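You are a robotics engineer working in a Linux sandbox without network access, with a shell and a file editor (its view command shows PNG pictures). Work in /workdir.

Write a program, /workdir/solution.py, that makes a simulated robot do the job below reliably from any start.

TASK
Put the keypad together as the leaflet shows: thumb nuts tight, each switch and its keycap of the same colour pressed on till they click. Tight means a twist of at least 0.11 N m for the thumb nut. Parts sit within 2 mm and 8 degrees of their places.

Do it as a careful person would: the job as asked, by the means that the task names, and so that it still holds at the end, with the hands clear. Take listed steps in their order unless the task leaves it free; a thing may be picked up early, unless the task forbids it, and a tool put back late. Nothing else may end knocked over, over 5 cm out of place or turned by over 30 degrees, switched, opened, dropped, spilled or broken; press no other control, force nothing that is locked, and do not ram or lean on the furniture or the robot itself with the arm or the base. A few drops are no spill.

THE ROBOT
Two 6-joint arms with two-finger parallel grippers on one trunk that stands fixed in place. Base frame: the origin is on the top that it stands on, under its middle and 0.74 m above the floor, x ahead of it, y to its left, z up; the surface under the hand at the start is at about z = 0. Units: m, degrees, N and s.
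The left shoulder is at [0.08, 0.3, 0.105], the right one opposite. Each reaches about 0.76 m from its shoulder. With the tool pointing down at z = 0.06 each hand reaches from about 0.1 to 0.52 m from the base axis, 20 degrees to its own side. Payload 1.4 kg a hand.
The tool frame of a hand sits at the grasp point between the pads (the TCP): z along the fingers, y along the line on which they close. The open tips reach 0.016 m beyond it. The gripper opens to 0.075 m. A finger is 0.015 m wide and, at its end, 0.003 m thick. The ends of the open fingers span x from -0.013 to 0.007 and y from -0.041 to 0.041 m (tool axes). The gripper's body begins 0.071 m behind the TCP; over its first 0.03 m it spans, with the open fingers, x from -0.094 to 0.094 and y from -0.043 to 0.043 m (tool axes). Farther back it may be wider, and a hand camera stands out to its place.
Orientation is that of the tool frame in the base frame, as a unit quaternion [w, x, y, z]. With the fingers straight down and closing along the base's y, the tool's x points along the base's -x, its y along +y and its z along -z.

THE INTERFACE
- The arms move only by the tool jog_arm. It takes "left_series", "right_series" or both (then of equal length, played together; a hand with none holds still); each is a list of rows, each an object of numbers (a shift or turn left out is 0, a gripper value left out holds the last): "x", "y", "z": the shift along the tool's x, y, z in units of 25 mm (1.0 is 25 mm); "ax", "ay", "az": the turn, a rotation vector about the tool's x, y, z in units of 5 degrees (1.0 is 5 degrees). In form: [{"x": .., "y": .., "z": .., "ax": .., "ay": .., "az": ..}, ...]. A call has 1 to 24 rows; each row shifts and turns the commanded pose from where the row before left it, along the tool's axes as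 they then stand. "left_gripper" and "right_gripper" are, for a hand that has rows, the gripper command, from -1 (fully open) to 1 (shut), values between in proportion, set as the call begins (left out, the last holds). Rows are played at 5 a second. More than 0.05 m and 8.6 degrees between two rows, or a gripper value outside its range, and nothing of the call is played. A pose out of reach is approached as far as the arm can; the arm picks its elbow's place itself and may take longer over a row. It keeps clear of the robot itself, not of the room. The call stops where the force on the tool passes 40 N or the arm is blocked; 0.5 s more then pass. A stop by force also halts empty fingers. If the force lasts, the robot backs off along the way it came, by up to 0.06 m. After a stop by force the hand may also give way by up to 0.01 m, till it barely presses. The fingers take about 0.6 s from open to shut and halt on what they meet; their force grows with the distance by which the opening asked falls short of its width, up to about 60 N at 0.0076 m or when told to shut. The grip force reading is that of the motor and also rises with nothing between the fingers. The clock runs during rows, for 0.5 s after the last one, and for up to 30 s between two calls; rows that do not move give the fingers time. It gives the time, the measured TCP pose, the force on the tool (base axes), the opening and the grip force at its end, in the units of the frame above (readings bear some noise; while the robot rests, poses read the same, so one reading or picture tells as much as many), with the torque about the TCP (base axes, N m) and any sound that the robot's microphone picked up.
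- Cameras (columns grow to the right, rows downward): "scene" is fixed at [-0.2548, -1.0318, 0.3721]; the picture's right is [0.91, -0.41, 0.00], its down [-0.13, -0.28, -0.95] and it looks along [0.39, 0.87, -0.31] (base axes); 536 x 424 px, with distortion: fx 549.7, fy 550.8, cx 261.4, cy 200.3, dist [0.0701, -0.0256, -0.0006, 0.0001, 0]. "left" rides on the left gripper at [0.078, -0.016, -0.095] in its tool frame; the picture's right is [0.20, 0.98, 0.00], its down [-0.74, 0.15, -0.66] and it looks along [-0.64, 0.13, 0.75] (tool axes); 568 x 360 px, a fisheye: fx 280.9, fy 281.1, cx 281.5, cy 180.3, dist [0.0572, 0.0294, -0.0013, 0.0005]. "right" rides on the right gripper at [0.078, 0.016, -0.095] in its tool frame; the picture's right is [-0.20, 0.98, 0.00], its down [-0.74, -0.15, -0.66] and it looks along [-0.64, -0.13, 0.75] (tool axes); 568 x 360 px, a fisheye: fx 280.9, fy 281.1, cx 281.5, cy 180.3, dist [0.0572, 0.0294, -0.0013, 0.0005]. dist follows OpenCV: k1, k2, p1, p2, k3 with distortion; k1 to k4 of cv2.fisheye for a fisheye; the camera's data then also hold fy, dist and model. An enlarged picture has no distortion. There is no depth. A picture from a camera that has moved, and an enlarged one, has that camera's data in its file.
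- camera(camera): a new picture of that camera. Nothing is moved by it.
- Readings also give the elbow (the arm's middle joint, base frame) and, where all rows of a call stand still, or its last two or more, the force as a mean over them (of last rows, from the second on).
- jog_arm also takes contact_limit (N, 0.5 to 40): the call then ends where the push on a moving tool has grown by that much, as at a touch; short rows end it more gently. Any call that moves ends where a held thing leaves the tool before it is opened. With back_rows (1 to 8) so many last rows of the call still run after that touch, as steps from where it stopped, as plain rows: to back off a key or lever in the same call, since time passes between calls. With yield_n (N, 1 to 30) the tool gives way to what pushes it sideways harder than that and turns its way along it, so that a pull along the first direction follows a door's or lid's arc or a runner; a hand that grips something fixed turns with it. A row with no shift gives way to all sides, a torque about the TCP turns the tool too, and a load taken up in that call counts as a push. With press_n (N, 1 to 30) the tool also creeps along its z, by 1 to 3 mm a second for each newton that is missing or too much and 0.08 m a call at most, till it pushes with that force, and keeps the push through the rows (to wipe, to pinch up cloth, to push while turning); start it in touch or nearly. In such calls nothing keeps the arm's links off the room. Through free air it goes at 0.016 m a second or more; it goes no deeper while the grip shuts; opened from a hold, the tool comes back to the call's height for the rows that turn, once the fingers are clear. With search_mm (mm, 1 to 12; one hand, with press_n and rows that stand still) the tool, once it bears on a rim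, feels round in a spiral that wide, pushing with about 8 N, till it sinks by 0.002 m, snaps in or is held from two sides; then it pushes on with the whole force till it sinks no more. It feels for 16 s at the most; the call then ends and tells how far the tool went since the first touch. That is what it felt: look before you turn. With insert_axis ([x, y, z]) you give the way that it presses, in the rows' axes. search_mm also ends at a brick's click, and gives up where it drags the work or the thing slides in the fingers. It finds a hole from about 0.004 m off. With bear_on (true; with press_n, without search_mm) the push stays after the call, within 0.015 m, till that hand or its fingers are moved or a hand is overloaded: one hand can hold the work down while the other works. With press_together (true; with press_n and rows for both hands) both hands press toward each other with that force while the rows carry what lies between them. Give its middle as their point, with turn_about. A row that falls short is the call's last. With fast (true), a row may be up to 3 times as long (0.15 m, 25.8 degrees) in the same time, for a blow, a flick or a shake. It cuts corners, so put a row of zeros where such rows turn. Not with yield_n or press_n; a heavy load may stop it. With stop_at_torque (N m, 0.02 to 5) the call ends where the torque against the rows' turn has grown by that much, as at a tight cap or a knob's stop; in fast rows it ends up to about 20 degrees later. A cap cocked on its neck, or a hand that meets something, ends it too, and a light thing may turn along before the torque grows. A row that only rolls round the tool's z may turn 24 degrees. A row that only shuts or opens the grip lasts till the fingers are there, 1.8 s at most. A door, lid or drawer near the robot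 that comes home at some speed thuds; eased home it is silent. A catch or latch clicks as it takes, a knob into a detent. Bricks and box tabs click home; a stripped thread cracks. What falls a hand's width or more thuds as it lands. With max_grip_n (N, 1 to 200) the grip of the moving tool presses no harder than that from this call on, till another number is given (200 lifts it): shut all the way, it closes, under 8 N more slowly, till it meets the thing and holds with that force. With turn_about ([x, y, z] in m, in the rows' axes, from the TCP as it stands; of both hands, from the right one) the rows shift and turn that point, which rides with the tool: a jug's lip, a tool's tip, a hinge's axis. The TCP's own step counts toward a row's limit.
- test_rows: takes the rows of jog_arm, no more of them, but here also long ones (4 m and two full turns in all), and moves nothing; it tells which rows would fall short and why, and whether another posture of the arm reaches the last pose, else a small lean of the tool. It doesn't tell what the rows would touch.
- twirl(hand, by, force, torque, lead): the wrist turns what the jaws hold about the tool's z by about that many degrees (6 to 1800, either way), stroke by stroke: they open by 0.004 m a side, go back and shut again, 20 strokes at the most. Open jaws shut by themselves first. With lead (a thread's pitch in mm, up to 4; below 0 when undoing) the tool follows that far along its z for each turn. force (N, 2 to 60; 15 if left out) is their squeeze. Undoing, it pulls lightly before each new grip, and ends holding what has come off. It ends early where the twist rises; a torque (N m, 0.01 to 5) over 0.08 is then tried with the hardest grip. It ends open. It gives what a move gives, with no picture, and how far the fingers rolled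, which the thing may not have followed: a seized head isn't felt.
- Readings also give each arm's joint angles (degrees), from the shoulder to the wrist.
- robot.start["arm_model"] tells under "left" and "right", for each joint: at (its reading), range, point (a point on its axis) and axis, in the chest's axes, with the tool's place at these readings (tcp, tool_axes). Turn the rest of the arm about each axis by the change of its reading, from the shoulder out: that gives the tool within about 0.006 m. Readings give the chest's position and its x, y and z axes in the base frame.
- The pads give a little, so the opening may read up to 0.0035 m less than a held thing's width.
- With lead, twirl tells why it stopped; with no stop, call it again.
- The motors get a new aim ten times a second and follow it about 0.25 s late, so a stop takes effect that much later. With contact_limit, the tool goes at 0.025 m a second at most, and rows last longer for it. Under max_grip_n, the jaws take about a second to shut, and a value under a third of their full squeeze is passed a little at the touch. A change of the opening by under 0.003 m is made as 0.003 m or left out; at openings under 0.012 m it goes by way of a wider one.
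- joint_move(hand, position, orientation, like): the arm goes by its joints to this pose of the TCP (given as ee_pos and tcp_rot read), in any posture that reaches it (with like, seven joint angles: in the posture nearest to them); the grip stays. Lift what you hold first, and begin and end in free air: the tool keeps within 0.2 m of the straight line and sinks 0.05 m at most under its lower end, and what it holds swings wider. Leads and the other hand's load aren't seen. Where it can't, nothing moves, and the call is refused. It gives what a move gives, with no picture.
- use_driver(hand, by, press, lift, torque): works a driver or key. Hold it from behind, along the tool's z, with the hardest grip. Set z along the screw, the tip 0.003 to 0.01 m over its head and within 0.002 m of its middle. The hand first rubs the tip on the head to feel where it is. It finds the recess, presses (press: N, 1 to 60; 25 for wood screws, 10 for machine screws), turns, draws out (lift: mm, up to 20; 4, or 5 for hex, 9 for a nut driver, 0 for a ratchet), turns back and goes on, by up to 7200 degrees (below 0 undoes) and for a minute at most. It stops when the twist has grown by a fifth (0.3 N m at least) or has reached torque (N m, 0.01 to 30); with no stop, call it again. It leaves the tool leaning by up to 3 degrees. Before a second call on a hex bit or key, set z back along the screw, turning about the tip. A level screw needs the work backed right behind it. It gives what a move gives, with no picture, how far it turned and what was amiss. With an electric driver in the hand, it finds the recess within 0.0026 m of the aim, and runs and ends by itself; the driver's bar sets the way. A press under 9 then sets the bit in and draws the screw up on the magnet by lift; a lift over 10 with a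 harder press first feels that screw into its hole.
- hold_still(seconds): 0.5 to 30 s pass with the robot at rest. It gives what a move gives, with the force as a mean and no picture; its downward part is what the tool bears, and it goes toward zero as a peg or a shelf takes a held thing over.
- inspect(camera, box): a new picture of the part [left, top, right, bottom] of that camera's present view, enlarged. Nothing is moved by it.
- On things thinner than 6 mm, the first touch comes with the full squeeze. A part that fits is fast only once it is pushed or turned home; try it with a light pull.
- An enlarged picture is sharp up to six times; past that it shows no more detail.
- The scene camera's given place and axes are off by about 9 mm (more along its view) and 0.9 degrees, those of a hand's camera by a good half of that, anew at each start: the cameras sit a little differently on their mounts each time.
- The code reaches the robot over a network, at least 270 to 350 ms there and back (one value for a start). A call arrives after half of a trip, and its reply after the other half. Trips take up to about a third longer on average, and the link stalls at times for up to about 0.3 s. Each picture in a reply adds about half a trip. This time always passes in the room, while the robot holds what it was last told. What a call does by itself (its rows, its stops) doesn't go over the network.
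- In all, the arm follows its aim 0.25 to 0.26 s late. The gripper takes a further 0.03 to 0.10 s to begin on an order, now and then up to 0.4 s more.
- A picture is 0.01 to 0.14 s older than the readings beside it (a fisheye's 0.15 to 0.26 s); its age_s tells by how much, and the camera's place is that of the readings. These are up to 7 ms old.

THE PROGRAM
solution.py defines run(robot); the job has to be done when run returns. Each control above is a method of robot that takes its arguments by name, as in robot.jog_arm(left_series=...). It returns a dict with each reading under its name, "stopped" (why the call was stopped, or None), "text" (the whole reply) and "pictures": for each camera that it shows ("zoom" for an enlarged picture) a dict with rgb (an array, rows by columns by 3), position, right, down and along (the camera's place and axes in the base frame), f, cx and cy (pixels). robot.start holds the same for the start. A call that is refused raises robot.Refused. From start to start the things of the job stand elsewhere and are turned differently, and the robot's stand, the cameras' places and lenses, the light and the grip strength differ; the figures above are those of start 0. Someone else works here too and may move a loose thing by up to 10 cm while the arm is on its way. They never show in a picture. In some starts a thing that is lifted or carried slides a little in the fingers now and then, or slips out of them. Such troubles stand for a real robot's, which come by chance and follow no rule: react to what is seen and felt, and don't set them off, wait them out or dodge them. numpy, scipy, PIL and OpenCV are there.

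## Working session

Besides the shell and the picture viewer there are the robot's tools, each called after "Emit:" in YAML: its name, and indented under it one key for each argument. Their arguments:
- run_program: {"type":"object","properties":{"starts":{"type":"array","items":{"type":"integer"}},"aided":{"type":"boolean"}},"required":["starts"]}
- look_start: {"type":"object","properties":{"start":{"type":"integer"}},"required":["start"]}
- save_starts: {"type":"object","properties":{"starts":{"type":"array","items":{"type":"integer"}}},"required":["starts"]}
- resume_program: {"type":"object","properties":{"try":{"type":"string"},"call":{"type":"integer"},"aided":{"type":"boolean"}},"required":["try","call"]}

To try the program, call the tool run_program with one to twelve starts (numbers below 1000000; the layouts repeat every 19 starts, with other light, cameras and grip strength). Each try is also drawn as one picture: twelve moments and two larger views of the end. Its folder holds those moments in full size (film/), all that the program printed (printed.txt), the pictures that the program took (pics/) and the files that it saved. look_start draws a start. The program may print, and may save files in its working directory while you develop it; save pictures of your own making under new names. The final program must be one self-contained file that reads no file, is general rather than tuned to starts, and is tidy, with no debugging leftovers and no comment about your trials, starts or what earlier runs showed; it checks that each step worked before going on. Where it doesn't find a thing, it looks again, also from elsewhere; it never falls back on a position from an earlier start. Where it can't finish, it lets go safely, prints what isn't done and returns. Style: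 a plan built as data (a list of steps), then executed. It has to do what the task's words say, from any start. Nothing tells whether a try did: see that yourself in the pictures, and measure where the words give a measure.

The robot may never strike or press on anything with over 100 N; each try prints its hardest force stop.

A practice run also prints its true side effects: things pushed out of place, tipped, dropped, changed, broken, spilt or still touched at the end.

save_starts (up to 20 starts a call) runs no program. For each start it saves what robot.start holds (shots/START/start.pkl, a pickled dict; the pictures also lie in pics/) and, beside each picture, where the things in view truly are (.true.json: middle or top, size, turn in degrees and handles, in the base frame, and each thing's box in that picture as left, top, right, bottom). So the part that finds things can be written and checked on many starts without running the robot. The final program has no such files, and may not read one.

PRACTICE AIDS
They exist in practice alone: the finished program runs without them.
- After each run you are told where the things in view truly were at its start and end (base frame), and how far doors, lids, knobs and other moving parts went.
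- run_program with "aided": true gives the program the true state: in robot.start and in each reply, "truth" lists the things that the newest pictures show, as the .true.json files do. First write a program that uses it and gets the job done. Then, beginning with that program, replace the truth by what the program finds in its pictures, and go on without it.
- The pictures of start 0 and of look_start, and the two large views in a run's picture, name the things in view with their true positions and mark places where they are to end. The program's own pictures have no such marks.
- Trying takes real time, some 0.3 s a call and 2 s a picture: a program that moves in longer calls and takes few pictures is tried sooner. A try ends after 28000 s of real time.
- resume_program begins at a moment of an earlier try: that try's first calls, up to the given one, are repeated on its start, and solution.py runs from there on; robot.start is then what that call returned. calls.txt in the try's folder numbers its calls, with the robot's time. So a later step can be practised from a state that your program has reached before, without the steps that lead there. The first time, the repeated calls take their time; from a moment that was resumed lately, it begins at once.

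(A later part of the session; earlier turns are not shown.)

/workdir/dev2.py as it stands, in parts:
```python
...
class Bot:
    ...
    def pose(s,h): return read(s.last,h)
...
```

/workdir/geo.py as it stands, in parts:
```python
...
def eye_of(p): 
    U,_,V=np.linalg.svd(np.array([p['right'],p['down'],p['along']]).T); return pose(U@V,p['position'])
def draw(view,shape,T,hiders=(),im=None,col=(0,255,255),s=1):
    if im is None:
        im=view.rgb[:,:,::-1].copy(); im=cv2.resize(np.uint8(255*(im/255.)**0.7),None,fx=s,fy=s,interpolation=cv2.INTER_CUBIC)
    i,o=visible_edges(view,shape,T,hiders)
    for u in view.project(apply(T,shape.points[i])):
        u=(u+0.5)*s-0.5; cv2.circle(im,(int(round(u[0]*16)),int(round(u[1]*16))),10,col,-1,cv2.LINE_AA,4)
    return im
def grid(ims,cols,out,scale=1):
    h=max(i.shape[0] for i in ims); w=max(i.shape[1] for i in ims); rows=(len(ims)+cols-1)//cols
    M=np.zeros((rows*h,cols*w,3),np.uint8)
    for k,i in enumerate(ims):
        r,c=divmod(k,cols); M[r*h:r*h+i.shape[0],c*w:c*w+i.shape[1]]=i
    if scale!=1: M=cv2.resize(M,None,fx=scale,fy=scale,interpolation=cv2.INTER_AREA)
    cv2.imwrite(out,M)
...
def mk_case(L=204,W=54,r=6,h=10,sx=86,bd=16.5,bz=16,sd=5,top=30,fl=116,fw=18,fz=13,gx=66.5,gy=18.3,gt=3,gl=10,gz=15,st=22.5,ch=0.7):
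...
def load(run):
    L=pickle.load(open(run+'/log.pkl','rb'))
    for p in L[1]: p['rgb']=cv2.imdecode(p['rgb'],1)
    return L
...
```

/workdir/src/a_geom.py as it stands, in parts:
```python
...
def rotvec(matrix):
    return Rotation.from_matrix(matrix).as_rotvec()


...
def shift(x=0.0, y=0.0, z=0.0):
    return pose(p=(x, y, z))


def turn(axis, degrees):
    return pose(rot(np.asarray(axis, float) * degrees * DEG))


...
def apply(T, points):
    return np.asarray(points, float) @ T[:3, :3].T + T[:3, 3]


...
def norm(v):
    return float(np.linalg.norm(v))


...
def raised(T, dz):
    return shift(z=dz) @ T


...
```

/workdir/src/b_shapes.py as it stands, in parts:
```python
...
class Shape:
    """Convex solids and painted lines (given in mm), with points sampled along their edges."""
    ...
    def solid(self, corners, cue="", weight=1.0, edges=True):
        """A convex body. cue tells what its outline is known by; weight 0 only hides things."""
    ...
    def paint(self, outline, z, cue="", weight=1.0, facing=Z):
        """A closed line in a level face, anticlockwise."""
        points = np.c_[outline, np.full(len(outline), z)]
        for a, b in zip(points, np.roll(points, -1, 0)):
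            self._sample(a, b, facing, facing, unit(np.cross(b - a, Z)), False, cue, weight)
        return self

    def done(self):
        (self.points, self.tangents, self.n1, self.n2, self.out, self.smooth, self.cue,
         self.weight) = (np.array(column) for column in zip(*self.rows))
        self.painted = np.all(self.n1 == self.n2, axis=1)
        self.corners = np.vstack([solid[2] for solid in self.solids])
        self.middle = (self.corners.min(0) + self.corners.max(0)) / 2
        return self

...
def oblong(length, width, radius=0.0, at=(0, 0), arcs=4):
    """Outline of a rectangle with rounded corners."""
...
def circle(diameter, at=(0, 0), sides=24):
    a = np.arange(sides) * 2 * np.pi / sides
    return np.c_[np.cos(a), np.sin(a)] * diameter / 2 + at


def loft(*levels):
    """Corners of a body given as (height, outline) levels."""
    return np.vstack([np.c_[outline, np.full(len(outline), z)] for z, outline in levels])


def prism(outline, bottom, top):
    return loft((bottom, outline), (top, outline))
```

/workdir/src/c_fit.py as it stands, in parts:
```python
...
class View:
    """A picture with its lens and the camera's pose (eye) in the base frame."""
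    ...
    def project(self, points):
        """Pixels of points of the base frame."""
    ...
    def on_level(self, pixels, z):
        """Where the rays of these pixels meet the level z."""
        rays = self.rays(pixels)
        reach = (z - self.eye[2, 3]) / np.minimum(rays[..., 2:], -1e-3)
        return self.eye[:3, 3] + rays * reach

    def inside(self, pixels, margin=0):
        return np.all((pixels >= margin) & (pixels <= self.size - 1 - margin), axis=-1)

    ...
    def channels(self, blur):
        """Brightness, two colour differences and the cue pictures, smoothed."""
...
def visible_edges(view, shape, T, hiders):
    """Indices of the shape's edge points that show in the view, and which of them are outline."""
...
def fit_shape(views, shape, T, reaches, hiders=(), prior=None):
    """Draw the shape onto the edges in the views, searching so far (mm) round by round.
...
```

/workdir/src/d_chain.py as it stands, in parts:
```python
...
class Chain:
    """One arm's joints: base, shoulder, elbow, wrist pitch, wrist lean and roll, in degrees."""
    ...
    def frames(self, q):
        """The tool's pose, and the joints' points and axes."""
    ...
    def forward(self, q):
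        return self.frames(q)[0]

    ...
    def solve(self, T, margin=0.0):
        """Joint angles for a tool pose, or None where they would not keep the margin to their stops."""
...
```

View /workdir/v/a.png

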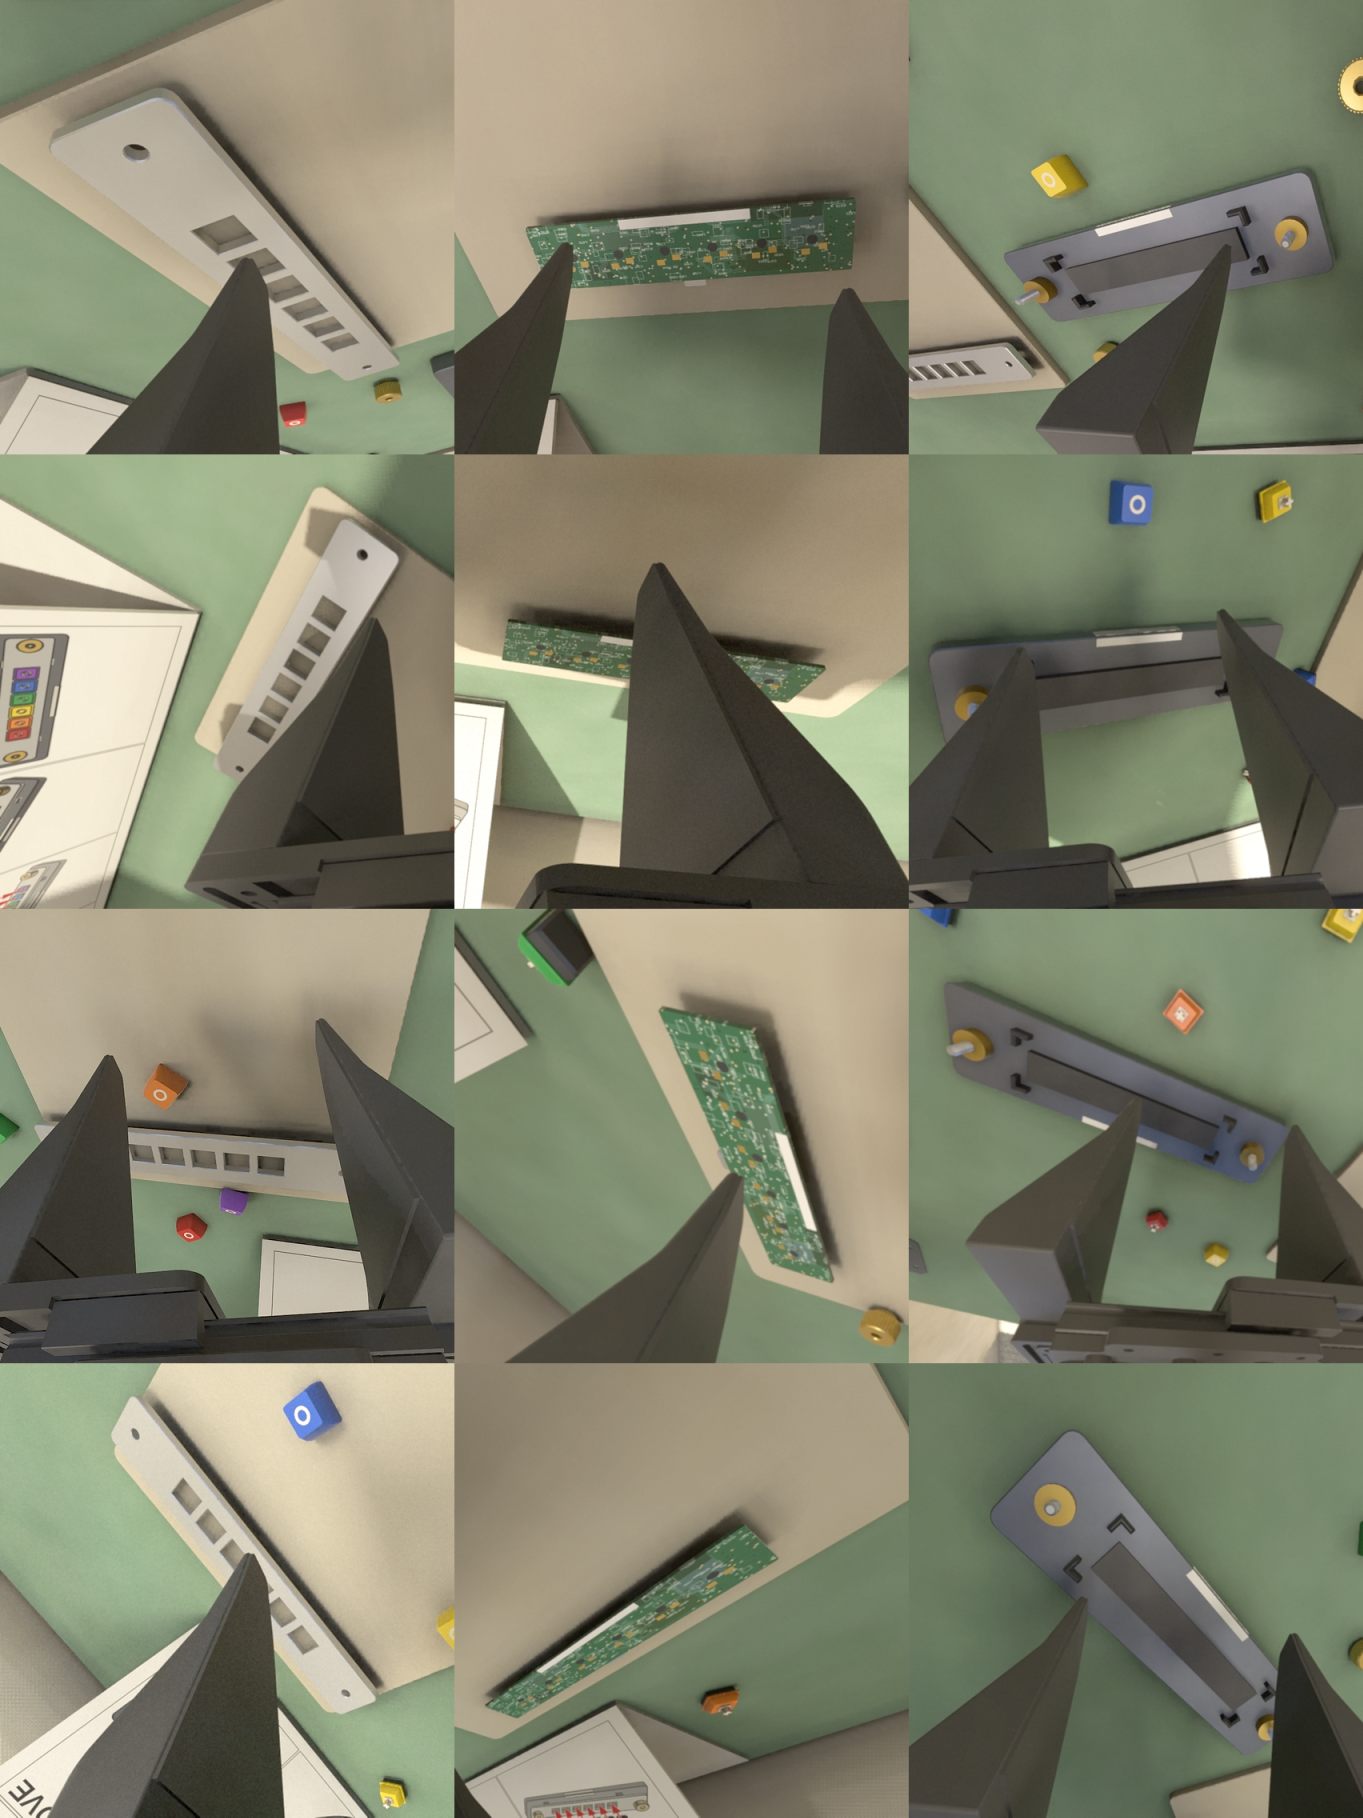

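```bash
cd /workdir; cat >> src/c_fit.py <<'E'


def overhead(view, centre, half, grain):
    """The view's picture as if its camera looked straight down, at grain metres a pixel."""
    height, count = view.eye[2, 3] - centre[2], int(2 * half / grain)
    corner = (view.eye[:2, 3] - centre[:2]) * (1, -1) / grain + (count - 1) / 2
    flat = View({"f": height / grain, "cx": corner[0], "cy": corner[1]},
                pose(np.diag([1.0, -1, -1]), view.eye[:3, 3]))
    points = flat.on_level(np.stack(np.meshgrid(np.arange(count), np.arange(count)), -1), centre[2])
    pixels = view.project(points)
    blur = 0.4 * grain * view.scale(centre)
    source = cv2.GaussianBlur(view.rgb, (0, 0), blur) if blur > 0.6 else view.rgb
    flat.rgb = cv2.remap(source, np.float32(pixels), None, cv2.INTER_LINEAR, borderMode=cv2.BORDER_REPLICATE)
    flat.valid = view.inside(pixels, 2) & (apply(inv(view.eye), points)[..., 2] > 0.01)
    return flat


def edge_field(flat, blur):
    """Edge directions as complex numbers of twice their angle, faint edges counting less."""
    layers = flat.channels(0.8)[:3]
    total = sum((cv2.Sobel(a, -1, 1, 0) + 1j * cv2.Sobel(a, -1, 0, 1)) ** 2 for a in layers)
    total = total / (4 * (cv2.GaussianBlur(layers[0], (0, 0), 3) + 25)) ** 2
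    total = np.complex64(total / (np.abs(total) + 0.07 ** 2) * flat.valid)
    pairs = total.view(np.float32).reshape(total.shape + (2,))
    return cv2.GaussianBlur(pairs, (0, 0), blur)


def match_shape(flat, shape, T, turns, scales=(1.0,), count=3, hiders=(), reach=None):
    """The likeliest poses of a level shape in an overhead view: T shifted, turned and raised."""
    index, _ = visible_edges(flat, shape, T, hiders)
    if len(index) < 8:
        return []
    P, centre = apply(T, shape.points[index]), apply(T, shape.middle)
    middle = flat.project(centre)
    places = (flat.project(P) - middle) @ (1, 1j)
    across = (flat.project(P + 1e-4 * shape.tangents[index] @ T[:3, :3].T) - middle) @ (1, 1j) - places
    across = -across ** 2 / np.abs(across) ** 2 * shape.weight[index] / shape.weight[index].sum()
    field_ = edge_field(flat, 1.2)
    spectrum = cv2.dft(field_)
    size = len(field_)
    columns, rows = np.meshgrid(np.arange(size), np.arange(size))
    allowed = np.hypot(columns - middle[0], rows - middle[1]) * flat.eye[2, 3] / flat.f[0] < (reach or 9)
    found = []
    for degrees, scale in itertools.product(turns, scales):
        spin = np.exp(-1j * degrees * DEG)
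        spots = places * spin * scale
        template = np.zeros((size, size), np.complex64)
        np.add.at(template, (np.rint(spots.imag).astype(int) % size, np.rint(spots.real).astype(int) % size),
                  across * spin ** 2)
        product = cv2.mulSpectrums(spectrum, cv2.dft(template.view(np.float32).reshape(size, size, 2)), 0,
                                   conjB=True)
        scores = cv2.idft(product, flags=cv2.DFT_SCALE)[..., 0] * allowed
        for _ in range(2):
            _, score, _, pixel = cv2.minMaxLoc(scores)
            cv2.circle(scores, pixel, 4, 0, -1)
            level = flat.eye[2, 3] - (flat.eye[2, 3] - centre[2]) / scale
            found.append((score, pose(p=flat.on_level(pixel, level)) @ turn(Z, degrees) @ pose(p=-centre) @ T))
    best = []
    for score, T in sorted(found, key=lambda item: -item[0]):
        pixel = flat.project(apply(T, shape.middle))
        if all(norm(pixel - other) > 4 or gap(T, B)[1] > 20 for _, B, other in best):
            best.append((score, T, pixel))
            if len(best) == count:
                break
    return [item[:2] for item in best]
E
cat >> geo.py <<'E'
PITCH=19.05
def mk_plate(L=194,W=34,r=4,t=4,hx=86,hd=6.4,sq=15.0,ch=0.4):
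    s=Shape(1.5)
    s.solid(loft((0,oblong(L,W,r)),(t-ch,oblong(L,W,r)),(t,oblong(L-2*ch,W-2*ch,r))),weight=0.7)
    for e in (-1,1): s.paint(circle(hd,(e*hx,0),12),t,'dark',2)
    for k in range(6): s.paint(oblong(sq,sq,at=((k-2.5)*PITCH,0)),t)
    return s.done()
def mk_board(L=126,W=30,t=1.6,sl=50,sw=4,sy=-13):
    s=Shape(1.2)
    s.solid(prism(oblong(L,W),0,t))
    s.paint(oblong(sl,sw,at=(0,sy)),t+0.1,'light',1.5)
    return s.done()
FINGER=[(16,-3.7,7.0,2.8),(2.3,-16.2,7.1,5.3),(-11.3,-25.7,7.1,7.6),(-45,-40,7.1,21.3),(-71,-40,7.1,30)]
def jaws(w):
    s=Shape(1.0)
    L=[(z,np.array([[a,0],[b,0],[b+0.4,t],[a+1,t]])+[0,w/2/MM]) for z,a,b,t in FINGER]
    for sg in (1,-1):
        for i in range(4): s.solid(loft(*L[i:i+2])*[1,sg,1],'dark',float(i<3),edges=False)
    s.solid(prism(oblong(60,140,at=(-22,0)),-110,-71),weight=0)
    return s.done()
def tpose(t): return pose(rot(Z*t['yaw']*DEG),[*t['centre'][:2],t['foot_top_z'][0]])
def calib_mount(pics,mount):
    V=[View(p,mount) for p in pics]; sh=jaws(pics[0]['width']); PR=(np.eye(4),(0.008,)*3,(0.4,)*3)
    fs=[fit_shape(V,sh,shift(x*MM,y*MM,z*MM),(5,3,1.5,0.8,0.4),prior=PR) for y in (-4,4) for x,z in ((-5,-5),(0,0),(5,5))]
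    f=max(fs,key=lambda f:f.score); return inv(f.T)@mount,f
E
cat > t5.py <<'E'
from geo import *
import time
SH={'keypad case':mk_case(),'switch plate':mk_plate(),'circuit board':mk_board()}
ims=[]; out=[]
for s in (2,10,13,16):
    log,pics,truth,start,mount=load(f'runs/009_start{s}')
    for h in ('left','right'):
        M,f=calib_mount([p for p in pics if p['tag']=='fing' and p['hand']==h],mount[h]); print(s,h,round(f.score,2),(f.T[:3,3]*1e3).round(1),(rotvec(f.T[:3,:3])/DEG).round(2))
        E=np.eye(4); t0=time.time()
        for p in pics:
            if p['hand']!=h or p['tag']=='fing': continue
            R=eye_of(p)@inv(mount[h]); T=pose(E[:3,:3]@R[:3,:3],R[:3,3]+E[:3,3]); v=View(p,T@M); sh=SH[p['tag']]; C=tpose(p['thing'])
            hid=[(jaws(p['width']),T)]
            fl=overhead(v,apply(C,[0,0,0.01]),0.16,0.00125)
            c=match_shape(fl,sh,C,range(-9,10,3),(0.88,0.94,1,1.06,1.12),3,hid,0.06)
            fs=[fit_shape([v],sh,X_,(5,3,2,1,0.5),hid) for _,X_ in c]; f=max(fs,key=lambda f:f.score)
            true=C@inv(f.T)@T
            out.append(dict(s=s,h=h,p=p,f=f,R=R,true=true,v=v,hid=hid,chain=Chain(start['arm_model'][h],np.array(start['chest position']))))
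            if f.score>0.4 and p['tag']=='keypad case': E=pose(true[:3,:3]@R[:3,:3].T,true[:3,3]-R[:3,3])
        o=[x for x in out if x['s']==s and x['h']==h]
        print(round(time.time()-t0),np.round([x['f'].score for x in o],2))
pickle.dump(out,open('fits.pkl','wb'))
E
python3 t5.py
```

```text
bash:  2019 Killed                     python3 t5.py
```

```bash
cd /workdir; sed -i 's/            true=C@inv(f.T)@T/            true=C@inv(f.T)@T; v._channels={}/' t5.py; sed -i 's/out.append(dict(s=s,h=h,p=p,f=f,R=R,true=true,v=v,hid=hid,/out.append(dict(s=s,h=h,p={k:x for k,x in p.items() if k!="rgb"},f=f,R=R,true=true,v=v,T=T,/' t5.py; python3 -u t5.py
```

```text
2 left 0.57 [-6.4  2.4 -6.5] [-0.04 -0.39 -0.49]
7 [0.81 0.81 0.77 0.76 0.75 0.83 0.77 0.75 0.67 0.76 0.81 0.77 0.74 0.77
 0.78 0.94 0.77 0.78 0.74 0.68 0.89 0.65 0.75 0.76 0.77 0.9  0.74 0.76
 0.73 0.78 0.82 0.76 0.72 0.82 0.75 0.82 0.74 0.76 0.73 0.75]
2 right 0.56 [  2.1  -1.9 -10.2] [ 0.01 -0.32  0.19]
8 [0.79 0.76 0.67 0.68 0.72 0.78 0.74 0.63 0.72 0.75 0.85 0.75 0.74 0.69
 0.69 0.81 0.77 0.76 0.74 0.71 0.74 0.68 0.68 0.73 0.75 0.74 0.72 0.74
 0.72 0.69 0.83 0.75 0.73 0.68 0.72 0.81 0.75 0.73 0.7  0.71]
10 left 0.53 [-0.7  3.2 -0.2] [ 0.29  0.05 -0.27]
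7 [0.79 0.79 0.76 0.72 0.74 0.84 0.74 0.72 0.76 0.73 0.86 0.74 0.73 0.66
 0.74 0.81 0.74 0.72 0.75 0.8  0.94 0.74 0.75 0.75 0.8  0.81 0.76 0.64
 0.75 0.61 0.85 0.75 0.75 0.76 0.77 0.86 0.74 0.72 0.69 0.76]
10 right 0.53 [ 1.4  2.1 -1.2] [ 0.37 -0.26 -0.49]
7 [0.85 0.75 0.74 0.68 0.76 0.85 0.61 0.69 0.77 0.75 0.85 0.7  0.72 0.74
 0.56 0.76 0.7  0.73 0.76 0.66 0.78 0.73 0.75 0.63 0.68 0.61 0.76 0.75
 0.73 0.69 0.83 0.67 0.68 0.67 0.74 0.84 0.74 0.74 0.74 0.74]
13 left 0.52 [-2.3 -2.3  0.8] [ 0.34 -0.46  0.24]
7 [0.77 0.77 0.65 0.69 0.7  0.82 0.71 0.72 0.73 0.7  0.76 0.72 0.68 0.72
 0.71 0.77 0.72 0.72 0.73 0.7  0.73 0.66 0.78 0.73 0.63 0.76 0.68 0.68
 0.72 0.72 0.78 0.74 0.74 0.34 0.72 0.78 0.72 0.73 0.77 0.72]
13 right 0.56 [ 1.8  2.8 -4.3] [-0.18 -0.52  0.05]
7 [0.75 0.73 0.78 0.8  0.77 0.89 0.67 0.78 0.77 0.68 0.84 0.76 0.69 0.75
 0.71 0.85 0.71 0.73 0.75 0.7  0.64 0.76 0.64 0.76 0.74 0.92 0.74 0.78
 0.73 0.73 0.69 0.75 0.65 0.63 0.73 0.82 0.79 0.75 0.73 0.76]
16 left 0.54 [-1.3  0.7 -2.3] [ 0.12 -0.48 -0.07]
7 [0.79 0.75 0.77 0.73 0.76 0.91 0.7  0.72 0.73 0.76 0.85 0.75 0.74 0.74
 0.79 0.83 0.7  0.74 0.75 0.72 0.94 0.68 0.77 0.74 0.74 0.91 0.76 0.73
 0.7  0.8  0.8  0.73 0.61 0.74 0.78 0.93 0.74 0.74 0.75 0.75]
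16 right 0.58 [-0.6  0.4 -2.6] [ 0.5  -0.49  0.05]
7 [0.86 0.72 0.69 0.75 0.73 0.85 0.69 0.73 0.65 0.73 0.88 0.61 0.71 0.71
 0.73 0.81 0.68 0.73 0.71 0.69 0.71 0.73 0.71 0.71 0.73 0.75 0.7  0.7
 0.72 0.72 0.79 0.72 0.71 0.7  0.7  0.83 0.7  0.71 0.74 0.69]
```

```bash
cd /workdir; cat > t6.py <<'E'
from geo import *
np.set_printoptions(precision=2,suppress=True,linewidth=200)
O=pickle.load(open('fits.pkl','rb'))
def gravity(c,q):
    T,P,A=c.frames(q)
    masses=[(1.0,(P[1]+P[2])/2,1),(1.0,(P[2]+P[3])/2,2),(0.5,P[3],2),(0.4,P[4],3),(0.8,apply(T,[-0.03,0,-0.09]),5)]
    return np.array([sum(m*np.cross(p-P[j],-9.81*Z)@A[j] for m,p,k in masses if k>=j) for j in range(6)])
for s in (2,10,13,16):
  for h in ('left','right'):
    D=[o for o in O if o['s']==s and o['h']==h and o['f'].score>0.6 and o['p']['tag']=='keypad case']; c=D[0]['chain']
    for o in D: o['q']=c.solve(o['R'],-5); o['g']=gravity(c,o['q'])
    def model(x,o,mode):
        q=o['q']+x[:6]+(x[6:12]*o['g'] if 'g' in mode else 0)
        T=c.forward(q)
        if 't' in mode: T=T@pose(rot(x[12:15]*DEG),x[15:18]*MM)
        if 'b' in mode: T=pose(rot(x[18:21]*DEG),x[21:24]*MM)@T
        return T
    def res(x,mode):
        r=[]
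        for o in D:
            T=model(x,o,mode); C=tpose(o['p']['thing']); S=T@inv(o['true'])@C
            e=np.r_[apply(S,[0,0,0.015])-apply(C,[0,0,0.015]),rotvec(S[:3,:3]@C[:3,:3].T)]
            r.append(e/np.r_[[0.001]*3,[0.4*DEG]*3])
        return np.r_[np.ravel(r),x/20]
    print(s,h,'raw',np.std(res(np.zeros(24),'')[:-24].reshape(-1,6),0)*[1,1,1,.4,.4,.4],np.mean(res(np.zeros(24),'')[:-24].reshape(-1,6),0)*[1,1,1,.4,.4,.4])
    for mode in ('','g','t','gt','gtb'):
        r=least_squares(res,np.zeros(24),args=(mode,),loss='soft_l1'); e=r.fun[:-24].reshape(-1,6)*[1,1,1,.4,.4,.4]
        print('  ',mode.ljust(4),1.48*np.median(np.abs(e),0),r.x[:6],r.x[6:12] if 'g' in mode else '',r.x[12:18] if 't' in mode else '',r.x[18:] if 'b' in mode else '')
E
python3 -u t6.py
```

```text
2 left raw [2.75 2.61 1.83 0.55 1.13 0.31] [-0.92  1.57  0.43 -0.37  1.76 -0.23]
        [2.65 2.98 2.01 0.63 1.17 0.32] [ 0.6  -0.37  0.6  -1.04  0.83  0.74]   
   g    [1.52 1.95 2.1  0.89 1.12 0.32] [ 0.65 -0.94  0.26 -1.16  0.84  0.81] [-0.    0.05  0.09  1.25  2.14  4.5 ]  
   t    [1.1  1.23 2.13 0.65 0.97 0.39] [ 0.74 -0.32  1.76 -1.83  0.83  0.51]  [-0.1  -0.69 -0.38 -2.68 -0.18 -5.18] 
   gt   [0.52 0.83 2.43 0.56 0.9  0.34] [ 0.74 -0.55  0.12 -1.71  0.86  0.58] [ 0.    0.04  0.28  0.23 -0.38  5.49] [-0.07 -0.72 -0.34 -2.6  -0.32 -4.57] 
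   gtb  [0.78 0.48 1.15 0.42 0.51 0.27] [ 0.38  1.98 -0.98 -1.47  0.24  0.07] [-0.    0.01  0.25  0.85  2.05 -0.16] [ 0.09 -0.03 -0.3  -2.66  0.3   1.52] [-0.42 -2.42  0.25 -0.27 -0.4   1.71]
2 right raw [2.91 3.43 3.57 0.86 1.15 0.28] [-1.09 11.81  8.9   2.47 -1.28 -1.  ]
        [2.21 2.77 1.99 0.49 1.4  0.34] [-1.51  1.82 -1.33  2.51 -0.07 -2.49]   
   g    [1.09 1.84 2.3  0.36 1.18 0.33] [-1.37  2.19 -3.6   2.27  0.18 -2.32] [ 0.   -0.06  0.4   0.85  1.33 -0.64]  
   t    [1.41 2.89 2.14 0.54 1.01 0.23] [-1.36  2.54 -1.44  2.45  0.27 -1.44]  [-0.1  -0.92 -0.95  0.38 -0.64 -3.34] 
   gt   [0.74 1.73 1.72 0.45 0.64 0.31] [-1.14  3.07 -4.59  2.91  0.56 -1.39] [-0.   -0.08  0.45  0.85  0.13  3.42] [-0.25 -1.1  -0.73  0.75 -0.85 -0.29] 
   gtb  [0.67 0.69 0.97 0.58 0.57 0.17] [-2.6   1.95 -0.66  2.49 -0.33 -0.97] [0.   0.03 0.07 1.1  2.1  2.55] [-0.2  -0.73 -0.48  1.02 -0.65  1.14] [ 0.36 -1.7   2.19  1.2  -1.16 -0.26]
10 left raw [4.19 3.8  2.84 0.6  1.39 0.38] [-4.77 -8.56  3.35 -3.3   0.7   0.47]
        [3.37 3.52 1.64 0.6  1.66 0.26] [-0.    1.81 -1.55  1.65  2.64 -0.53]   
   g    [2.26 2.13 1.03 0.63 1.6  0.26] [ 0.06  2.41 -2.61  1.46  2.67 -0.37] [ 0.   -0.11  0.22  1.09  1.45  8.1 ]  
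   t    [1.99 2.33 2.   0.58 1.   0.33] [ 0.23  1.72 -1.5   2.    2.66 -0.21]  [-0.07 -0.9   0.03 -2.57  0.24  1.1 ] 
   gt   [1.29 1.63 1.41 0.57 0.86 0.29] [ 0.18  2.75 -2.98  2.33  2.57 -0.21] [ 0.   -0.14  0.18  1.02 -0.55  8.53] [-0.02 -1.08  0.03 -2.17  0.22  3.2 ] 
   gtb  [0.65 0.7  0.79 0.55 0.64 0.21] [-1.68  0.47  0.11  1.96  2.04 -0.35] [0.   0.04 0.02 1.03 1.55 4.09] [ 0.17 -0.49 -0.05 -1.84  0.51  0.59] [ 0.1  -1.66 -1.84  0.09 -3.28 -6.38]
10 right raw [6.47 5.24 5.76 1.17 1.19 0.26] [  0.87 -18.11 -11.53  -4.3    4.04   2.19]
        [3.29 3.14 4.45 0.83 1.43 0.4 ] [ 2.43 -4.43  4.98 -6.92  0.53  4.54]   
   g    [0.94 2.35 1.46 1.09 1.07 0.39] [ 2.4  -7.75  5.09 -7.34  0.31  4.36] [-0.    0.36  0.09  0.5   3.2  -9.74]  
   t    [1.48 2.61 3.53 0.61 0.76 0.4 ] [ 2.54 -3.3   5.02 -7.25  0.53  2.86]  [ 0.01 -1.31  1.64  0.94  1.58 -6.05] 
   gt   [0.96 2.45 1.4  0.96 0.78 0.39] [ 2.34 -6.84  5.69 -6.54  0.28  2.72] [-0.    0.34 -0.2   0.91  2.87 -4.53] [-0.06 -0.79  1.55  1.26  1.5   0.37] 
   gtb  [0.88 0.7  1.36 0.37 0.27 0.24] [ 4.3  -0.5  -0.64 -5.58 -0.22  1.44] [ 0.    0.05  0.05  0.73  1.68 -0.57] [-0.26 -0.38  1.22  0.03  0.28  3.  ] [-0.37 -0.79 -3.99 -1.06 -3.71 -0.44]
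13 left raw [5.8  7.92 3.52 0.9  1.57 0.54] [ 1.04 14.61 -5.65  0.18  4.61  4.11]
        [4.34 4.61 1.77 0.73 2.05 0.79] [ 2.35 -1.9   1.86 -3.49  1.95 -2.65]   
   g    [2.   2.6  1.08 0.91 1.58 0.87] [ 2.3  -3.98  2.97 -3.85  1.71 -2.76] [-0.    0.23 -0.12  1.07  4.44  1.03]  
   t    [2.65 2.   1.98 0.79 1.31 0.58] [ 2.27 -1.08  3.1  -4.95  1.8  -1.12]  [-0.46 -0.96  1.58 -2.46 -0.6  -9.6 ] 
   gt   [2.4  2.29 1.01 0.85 1.34 0.78] [ 2.19 -2.45  1.48 -4.98  1.73 -1.13] [-0.    0.16  0.34 -0.9   0.76  3.98] [-0.41 -0.82  1.7  -2.55 -0.73 -9.27] 
   gtb  [1.04 0.77 1.26 0.29 0.6  0.2 ] [ 2.54  0.23 -1.08 -3.58  1.56 -2.74] [0.   0.04 0.25 0.14 0.62 4.88] [-0.   -0.5   1.86 -2.69  1.13 -1.83] [ 0.04 -1.23  2.64 -2.08 -8.33 -3.3 ]
13 right raw [3.81 4.24 5.93 0.88 1.41 0.52] [  5.61 -19.32  -8.43  -3.88   2.68  -3.38]
        [2.39 2.67 2.72 0.39 1.27 0.38] [ 0.9  -2.71  3.35 -4.94 -1.76 -2.64]   
   g    [1.33 2.34 1.63 0.51 1.23 0.5 ] [ 0.98 -4.77  2.84 -5.13 -1.82 -2.71] [ -0.     0.23   0.13   0.48   2.25 -10.49]  
   t    [1.13 1.52 2.4  0.66 0.6  0.43] [ 0.99 -1.86  3.67 -5.6  -1.72 -1.17]  [ 0.01 -0.89 -1.45  0.57  0.36 -5.96] 
   gt   [1.15 1.39 1.4  0.62 0.59 0.44] [ 0.9  -3.87  3.58 -5.08 -1.78 -1.2 ] [-0.    0.2  -0.05  0.58  1.27 -3.21] [-0.04 -0.69 -1.55  0.67  0.45 -2.3 ] 
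   gtb  [0.85 0.69 0.83 0.25 0.54 0.31] [ 1.78 -0.07  0.89 -3.9  -2.44 -2.14] [-0.    0.03 -0.16  0.82  1.12 -0.69] [-0.25 -0.43 -1.62 -0.04 -0.66  0.59] [-0.33 -1.09 -2.27 -0.62 -0.46 -4.02]
16 left raw [5.02 3.17 2.56 1.03 1.27 0.5 ] [-0.58 -2.14  0.34  0.01  0.81 -3.72]
        [2.65 1.94 1.63 0.94 2.21 0.37] [-0.27 -0.73  1.12 -0.64 -0.32  3.5 ]   
   g    [1.25 1.87 1.58 0.92 1.81 0.32] [-0.26 -1.44 -0.55 -0.67 -0.36  3.52] [-0.    0.09  0.31  0.84  2.16 -5.35]  
   t    [1.47 0.7  2.   0.88 1.05 0.34] [-0.37 -0.23  2.16 -1.83 -0.31  2.63]  [-0.17 -1.22 -0.83  1.48 -2.33 -6.07] 
   gt   [1.35 0.95 2.24 0.96 1.05 0.35] [-0.4  -0.84  0.56 -1.95 -0.33  2.64] [-0.    0.09  0.32  0.01 -0.53  4.39] [-0.15 -1.26 -0.81  1.39 -2.37 -6.51] 
   gtb  [0.75 0.71 1.76 1.01 0.66 0.27] [ 0.01  2.1  -0.8  -0.92 -1.13  2.53] [ 0.   -0.05  0.17  0.35  0.23  6.76] [ 0.14 -1.04 -0.99  1.28 -2.   -2.64] [ 0.57 -1.89  0.24  1.19  5.75 -5.47]
16 right raw [3.06 4.01 5.63 0.86 0.63 0.58] [ -1.15 -11.33  -1.83  -1.58   4.74  -0.69]
        [3.86 3.17 1.97 0.52 0.71 0.72] [ 2.16 -2.36  3.26 -5.14  2.23  0.88]   
   g    [1.77 2.36 1.17 0.77 0.83 0.71] [ 2.27 -3.71  0.64 -5.21  2.19  1.01] [ 0.    0.14  0.5   0.51  2.85 -6.33]  
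   t    [1.75 2.7  1.54 0.53 0.73 0.71] [ 2.07 -1.74  3.78 -5.69  2.18  1.06]  [ 0.43 -0.7  -0.28 -1.46  1.76 -5.85] 
   gt   [1.22 2.14 1.27 0.74 0.68 0.69] [ 2.05 -3.98  1.51 -4.77  2.1   0.9 ] [-0.    0.16  0.31  0.81  2.31 -5.95] [ 0.23 -0.28 -0.1  -1.61  1.3   1.92] 
   gtb  [0.88 0.83 0.26 0.34 0.38 0.3 ] [ 2.63  0.89 -1.31 -2.7   1.76  0.1 ] [-0.    0.03  0.09  0.81  1.81 -1.18] [-0.03 -0.36 -0.12 -1.6   0.29  1.53] [ 0.97 -1.89 -1.84 -0.9   1.53 -5.65]
```

```bash
cd /workdir; cat > t7.py <<'E'
from geo import *
np.set_printoptions(precision=1,suppress=True,linewidth=200)
O=pickle.load(open('fits.pkl','rb'))
for s,h in ((10,'right'),(13,'left')):
    D=[o for o in O if o['s']==s and o['h']==h and o['f'].score>0.6 and o['p']['tag']=='keypad case']; c=D[0]['chain']
    for o in sorted(D,key=lambda o:c.solve(o['R'],-5)[5])[::2]:
        q=c.solve(o['R'],-5); T=o['true']; R=o['R']
        print(q.round(0),'dq',c.solve(T,-25)-q,'dp',(T[:3,3]-R[:3,3])*1e3,'w',rotvec(T[:3,:3]@R[:3,:3].T)/DEG,'sd',(np.sqrt(np.diag(o['f'].cov))[3:]/DEG).round(2))
E
python3 -u t7.py
```

```text
[ 37.  30.  81.  78.  79. -96.] dq [ 1.4 -3.3  5.1 -6.6 -1.6  3.5] dp [-5.4 12.9 -2.9] w [ 3.5 -2.5 -2.2] sd [0.1 0.2 0.1]
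[ 53.   5. 109.  71.  94. -89.] dq [ 2.7 -3.8  2.6 -4.  -0.8  5.1] dp [-10.3  11.9   4.5] w [ 4.8 -2.8 -2.4] sd [0.1 0.3 0. ]
[ 57.  15.  96.  59. 106. -71.] dq [ 2.5 -2.5  1.5 -3.  -0.6  4.8] dp [-12.8  14.1   7.6] w [ 5.3 -1.5 -1.9] sd [0.1 0.3 0. ]
[ 36.  21.  88.  83.  72. -62.] dq [ 1.4 -4.9  5.1 -6.4 -0.   3.6] dp [-4.   7.6  0.5] w [ 2.6 -4.4 -2. ] sd [0.1 0.2 0. ]
[ 45.  23.  80.  76.  71. -45.] dq [ 2.4 -6.1  8.  -9.5  0.5  5.1] dp [-10.1  12.3  -0.5] w [ 4.2 -4.2 -2.5] sd [0.1 0.2 0. ]
[ 57.  12. 103.  51. 102. -33.] dq [ 3.5 -4.   4.1 -5.5  1.5  5.7] dp [-15.6  14.8   5.9] w [ 5.9 -3.2 -2.2] sd [0.1 0.2 0.1]
[43. 34. 78. 77. 66. -1.] dq [  2.5  -6.    8.3 -10.    1.    5.5] dp [-10.1  12.   -4. ] w [ 2.7 -5.  -2.4] sd [0.2 0.2 0.1]
[ 53.   3. 108.  54. 106.   5.] dq [ 4.5 -4.   4.  -5.3  2.9  6.8] dp [-13.1  17.9   4.1] w [ 5.6 -4.7 -2.6] sd [0.1 0.2 0.1]
[ 51.  14. 101.  65.  81.  12.] dq [ 3.  -4.8  5.7 -8.   0.9  5.3] dp [-9.1 15.1 -2.8] w [ 4.7 -4.4 -2.3] sd [0.2 0.2 0.2]
[ 33.  13. 107.  49.  71.  20.] dq [ 1.9 -6.   6.  -7.1  1.5  4.4] dp [-5.4  8.3  6.7] w [ 2.8 -4.9 -2.5] sd [0.1 0.2 0.1]
[31. 12. 95. 73. 76. 22.] dq [ 2.2 -5.9  5.4 -6.4  1.2  4.6] dp [-5.   9.5  3.1] w [ 2.3 -5.4 -2.4] sd [0.2 0.2 0.1]
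[ 62.   6. 102.  45.  89.  28.] dq [ 3.7 -3.9  4.3 -6.6  2.3  5.2] dp [-16.   15.9   9.4] w [ 5.9 -2.2 -1.9] sd [0.2 0.2 0.2]
[41. 23. 94. 64. 70. 39.] dq [ 2.5 -5.7  7.  -8.9  1.5  5.1] dp [-7.1 11.5 -1. ] w [ 3.  -5.2 -2.4] sd [0.2 0.2 0.1]
[53. 26. 86. 78. 85. 51.] dq [ 2.6 -5.   7.1 -9.2  0.6  4.5] dp [-7.9 14.  -7. ] w [ 4.9 -4.8 -1.8] sd [0.2 0.3 0.3]
[ 66.  17.  86.  60. 100.  54.] dq [ 3.6 -3.6  4.7 -6.7  1.8  5.3] dp [-16.4  17.9   5.9] w [ 6.1 -2.5 -2. ] sd [0.1 0.2 0.2]
[ 67.  15.  99.  53. 112.  78.] dq [ 3.5 -3.2  3.9 -5.5  1.4  5.5] dp [-15.4  17.1   7.1] w [ 6.5 -2.4 -1.8] sd [0.1 0.2 0.2]
[  50.   38.   69.   76.   95. -112.] dq [ 2.3 -0.9  1.5 -2.8  1.  -2.3] dp [ -6.4 -17.2   1.1] w [-1.  -1.9 -4.7] sd [0.2 0.2 0.1]
[  44.    2.  109.   78.  105. -109.] dq [ 4.1 -0.5 -0.9  0.2  0.9 -0.5] dp [ -4.8 -18.3   6.8] w [-0.2 -1.4 -4.7] sd [0.2 0.3 0. ]
[ 53.   7. 113.  70. 103. -90.] dq [ 4.3 -0.2 -0.6 -0.7  1.4  0.3] dp [ -6.3 -18.9   4.5] w [-0.4 -2.  -4.3] sd [0.1 0.3 0. ]
[ 58. -10. 124.  70. 111. -65.] dq [ 6.7  0.1  0.1 -0.8  2.3  3.2] dp [ -9.8 -19.1   2.6] w [-0.4 -3.  -3.9] sd [0.2 0.3 0.1]
[ 26.   1. 119.  41.  70. -52.] dq [ 2.9 -3.9  2.8 -3.2  3.2 -1.8] dp [-1.5 -6.2  8.1] w [ 1.  -6.  -3.4] sd [0.1 0.2 0. ]
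[ 29.   2. 117.  37.  90. -32.] dq [ 3.  -4.2  4.1 -4.7  3.2 -2.3] dp [-2.1 -6.9  8.3] w [ 1.  -6.  -3.6] sd [0.1 0.2 0.1]
[ 26.  23.  82.  73.  87. -27.] dq [ 2.4 -2.1  1.7 -2.6  2.3 -2.2] dp [ 1.2 -8.1  4.7] w [ 0.8 -3.8 -4.5] sd [0.1 0.2 0.1]
[ 38.  22.  85.  83.  78. -13.] dq [ 3.5 -2.7  3.2 -5.5  2.6 -0.6] dp [ -0.8 -12.2  -5.4] w [-1.4 -5.6 -4.4] sd [0.2 0.2 0.1]
[22. 25. 94. 72. 81. -7.] dq [ 2.2 -3.6  4.6 -5.9  1.9 -2.4] dp [ 1.  -4.4 -5.3] w [-0.7 -5.4 -4.9] sd [0.2 0.3 0.1]
[52. 23. 78. 75. 86.  5.] dq [ 3.8 -1.6  2.5 -4.9  3.7 -1. ] dp [ -3.6 -15.   -2.9] w [-1.1 -5.5 -4.3] sd [0.2 0.2 0.1]
[ 16.   5. 114.  54.  67.  14.] dq [ 2.3 -4.4  4.2 -5.1  2.8 -2.1] dp [-1.8 -1.7 -2.4] w [ 1.2 -6.7 -3.7] sd [0.1 0.2 0.1]
[ 33.  12. 108.  48.  71.  20.] dq [ 2.7 -2.9  3.2 -5.2  3.5 -1.7] dp [ 0.5 -6.  -1.8] w [ 0.  -6.6 -3.4] sd [0.2 0.2 0.2]
[ 24.  -6. 112.  65.  72.  37.] dq [ 3.6 -4.2  3.4 -4.5  3.6 -0.9] dp [-4.1 -3.9 -2.8] w [ 0.9 -6.6 -3.7] sd [0.2 0.2 0.1]
[ 48.   1. 103.  80.  96.  61.] dq [ 3.5 -1.9  1.9 -3.5  2.4 -1.1] dp [-2.4 -8.  -2.4] w [-1.1 -4.  -4.7] sd [0.2 0.3 0.2]
[ 42.   8. 109.  36.  85.  69.] dq [ 2.6 -2.7  3.1 -4.4  4.  -2.7] dp [-4.1 -4.2  2.5] w [ 0.8 -6.2 -3.1] sd [0.2 0.2 0.1]
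[ 58.  15. 103.  42. 107. 104.] dq [ 3.1 -1.3  2.4 -3.8  4.5 -2.1] dp [-7.1 -7.4  1.6] w [ 0.8 -5.3 -3.3] sd [0.1 0.2 0.2]
```

```bash
cd /workdir; cat > t8.py <<'E'
from geo import *
import inspect as I, sys
O=pickle.load(open('fits.pkl','rb'))
def calibrate(mk,items,fixed,steps=(0.6,0.3,0.3,0.15),reach=(0.7,0.35)):
    par={k:p.default for k,p in I.signature(mk).parameters.items()}
    def ev(par):
        sh=mk(**par); fs=[fit_shape([v],sh,T,reach,hid) for v,T,hid in items]
        return np.mean([f.score for f in fs]),fs
    best,fs=ev(par); print(best)
    for st in steps:
        for k in par:
            if k in fixed: continue
            for sg in (1,-1):
                moved=False
                while True:
                    q=dict(par); q[k]=round(par[k]+sg*st,2)
                    try: s,f=ev(q)
                    except Exception: break
                    if s>best+3e-4: best,par,fs,moved=s,q,f,True
                    else: break
                if moved: break
        for it,f in zip(items,fs): it[1]=f.T
        best,fs=ev(par)
        print(mk.__name__,round(best,3),par,flush=True)
    return mk(**par),fs
tag,mk,fixed,n={'c':('keypad case',mk_case,('L','sx'),24),'p':('switch plate',mk_plate,('L',),20),'b':('circuit board',mk_board,('L',),20)}[sys.argv[1]]
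D=sorted([o for o in O if o['p']['tag']==tag and o['f'].score>0.6],key=lambda o:-o['v'].scale(o['f'].T[:3,3]))[:n]
print([round(o['v'].scale(o['f'].T[:3,3])/1e3,1) for o in D])
items=[[o['v'],o['f'].T,[(jaws(0.075),o['T'])]] for o in D]; del O
sh,fs=calibrate(mk,items,fixed)
grid([draw(v,sh,f.T,hid,s=1.2) for (v,T,hid),f in list(zip(items,fs))[:4]],2,f'v/{sys.argv[1]}.png')
if sys.argv[1]!='p':
    x,y=np.meshgrid(np.arange(-105,105,0.15),np.arange(30,-30,-0.15)); z={'b':1.6,'c':10}[sys.argv[1]]; A=[]
    for (v,T,hid),f in zip(items,fs): A.append(cv2.remap(v.rgb,np.float32(v.project(apply(f.T,np.stack([x,y,0*x+z],-1)*MM))),None,cv2.INTER_LINEAR))
    cv2.imwrite(f'v/{sys.argv[1]}_top.png',np.uint8(np.median(A,0))[:,:,::-1])
E
export OMP_NUM_THREADS=1; (python3 t8.py p; python3 t8.py b) > o1.txt & python3 t8.py c > o2.txt; wait; cat o1.txt o2.txt
```

```text
[np.float64(3.1), np.float64(2.9), np.float64(2.9), np.float64(2.9), np.float64(2.8), np.float64(2.6), np.float64(2.5), np.float64(2.5), np.float64(2.4), np.float64(2.4), np.float64(2.4), np.float64(2.3), np.float64(2.3), np.float64(2.3), np.float64(2.2), np.float64(2.2), np.float64(2.2), np.float64(2.1), np.float64(2.1), np.float64(2.1)]
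0.7694666733321912
mk_plate 0.823 {'L': 194, 'W': 34.6, 'r': 4, 't': 4, 'hx': 86, 'hd': 5.8, 'sq': 14.4, 'ch': -0.2}
mk_plate 0.83 {'L': 194, 'W': 34.6, 'r': 4.3, 't': 4.3, 'hx': 86, 'hd': 5.8, 'sq': 14.4, 'ch': -0.2}
mk_plate 0.832 {'L': 194, 'W': 34.0, 'r': 4.3, 't': 4.3, 'hx': 86, 'hd': 5.8, 'sq': 14.4, 'ch': -0.2}
mk_plate 0.832 {'L': 194, 'W': 34.0, 'r': 4.3, 't': 4.3, 'hx': 86, 'hd': 5.8, 'sq': 14.4, 'ch': -0.2}
[np.float64(4.6), np.float64(4.6), np.float64(4.1), np.float64(3.9), np.float64(3.5), np.float64(3.5), np.float64(3.4), np.float64(3.3), np.float64(3.3), np.float64(3.3), np.float64(3.2), np.float64(3.2), np.float64(3.2), np.float64(3.2), np.float64(3.1), np.float64(3.1), np.float64(3.1), np.float64(3.1), np.float64(3.1), np.float64(3.1)]
0.8405108531181193
mk_board 0.842 {'L': 126, 'W': 30, 't': 1.6, 'sl': 50.6, 'sw': 4.6, 'sy': -13}
mk_board 0.851 {'L': 126, 'W': 30, 't': 1.6, 'sl': 50.3, 'sw': 4.3, 'sy': -13}
mk_board 0.851 {'L': 126, 'W': 30, 't': 1.6, 'sl': 50.3, 'sw': 4.3, 'sy': -13}
mk_board 0.851 {'L': 126, 'W': 30, 't': 1.6, 'sl': 50.3, 'sw': 4.3, 'sy': -13}
[np.float64(3.7), np.float64(3.6), np.float64(3.4), np.float64(3.4), np.float64(3.4), np.float64(3.3), np.float64(3.3), np.float64(3.2), np.float64(3.1), np.float64(3.1), np.float64(3.1), np.float64(3.0), np.float64(3.0), np.float64(3.0), np.float64(3.0), np.float64(3.0), np.float64(2.9), np.float64(2.9), np.float64(2.9), np.float64(2.8), np.float64(2.8), np.float64(2.8), np.float64(2.8), np.float64(2.8)]
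0.6623331294008229
mk_case 0.734 {'L': 204, 'W': 54.6, 'r': 6, 'h': 9.4, 'sx': 86, 'bd': 15.9, 'bz': 16, 'sd': 5, 'top': 27.6, 'fl': 115.4, 'fw': 18.6, 'fz': 13, 'gx': 66.5, 'gy': 18.3, 'gt': 3, 'gl': 9.4, 'gz': 15, 'st': 21.9, 'ch': 0.7}
mk_case 0.761 {'L': 204, 'W': 54.0, 'r': 6, 'h': 9.4, 'sx': 86, 'bd': 15.9, 'bz': 16, 'sd': 5, 'top': 27.6, 'fl': 115.7, 'fw': 18.0, 'fz': 13.3, 'gx': 66.2, 'gy': 18.0, 'gt': 2.7, 'gl': 9.1, 'gz': 14.7, 'st': 21.9, 'ch': 0.4}
mk_case 0.773 {'L': 204, 'W': 53.4, 'r': 6, 'h': 9.4, 'sx': 86, 'bd': 15.9, 'bz': 16, 'sd': 5, 'top': 27.6, 'fl': 116.0, 'fw': 18.0, 'fz': 13.3, 'gx': 66.2, 'gy': 18.0, 'gt': 2.7, 'gl': 9.1, 'gz': 14.7, 'st': 21.9, 'ch': 0.1}
mk_case 0.782 {'L': 204, 'W': 52.95, 'r': 6, 'h': 9.4, 'sx': 86, 'bd': 15.9, 'bz': 16.15, 'sd': 4.85, 'top': 27.6, 'fl': 116.0, 'fw': 18.0, 'fz': 13.3, 'gx': 66.05, 'gy': 18.0, 'gt': 2.7, 'gl': 9.1, 'gz': 14.7, 'st': 21.9, 'ch': -0.05}
```

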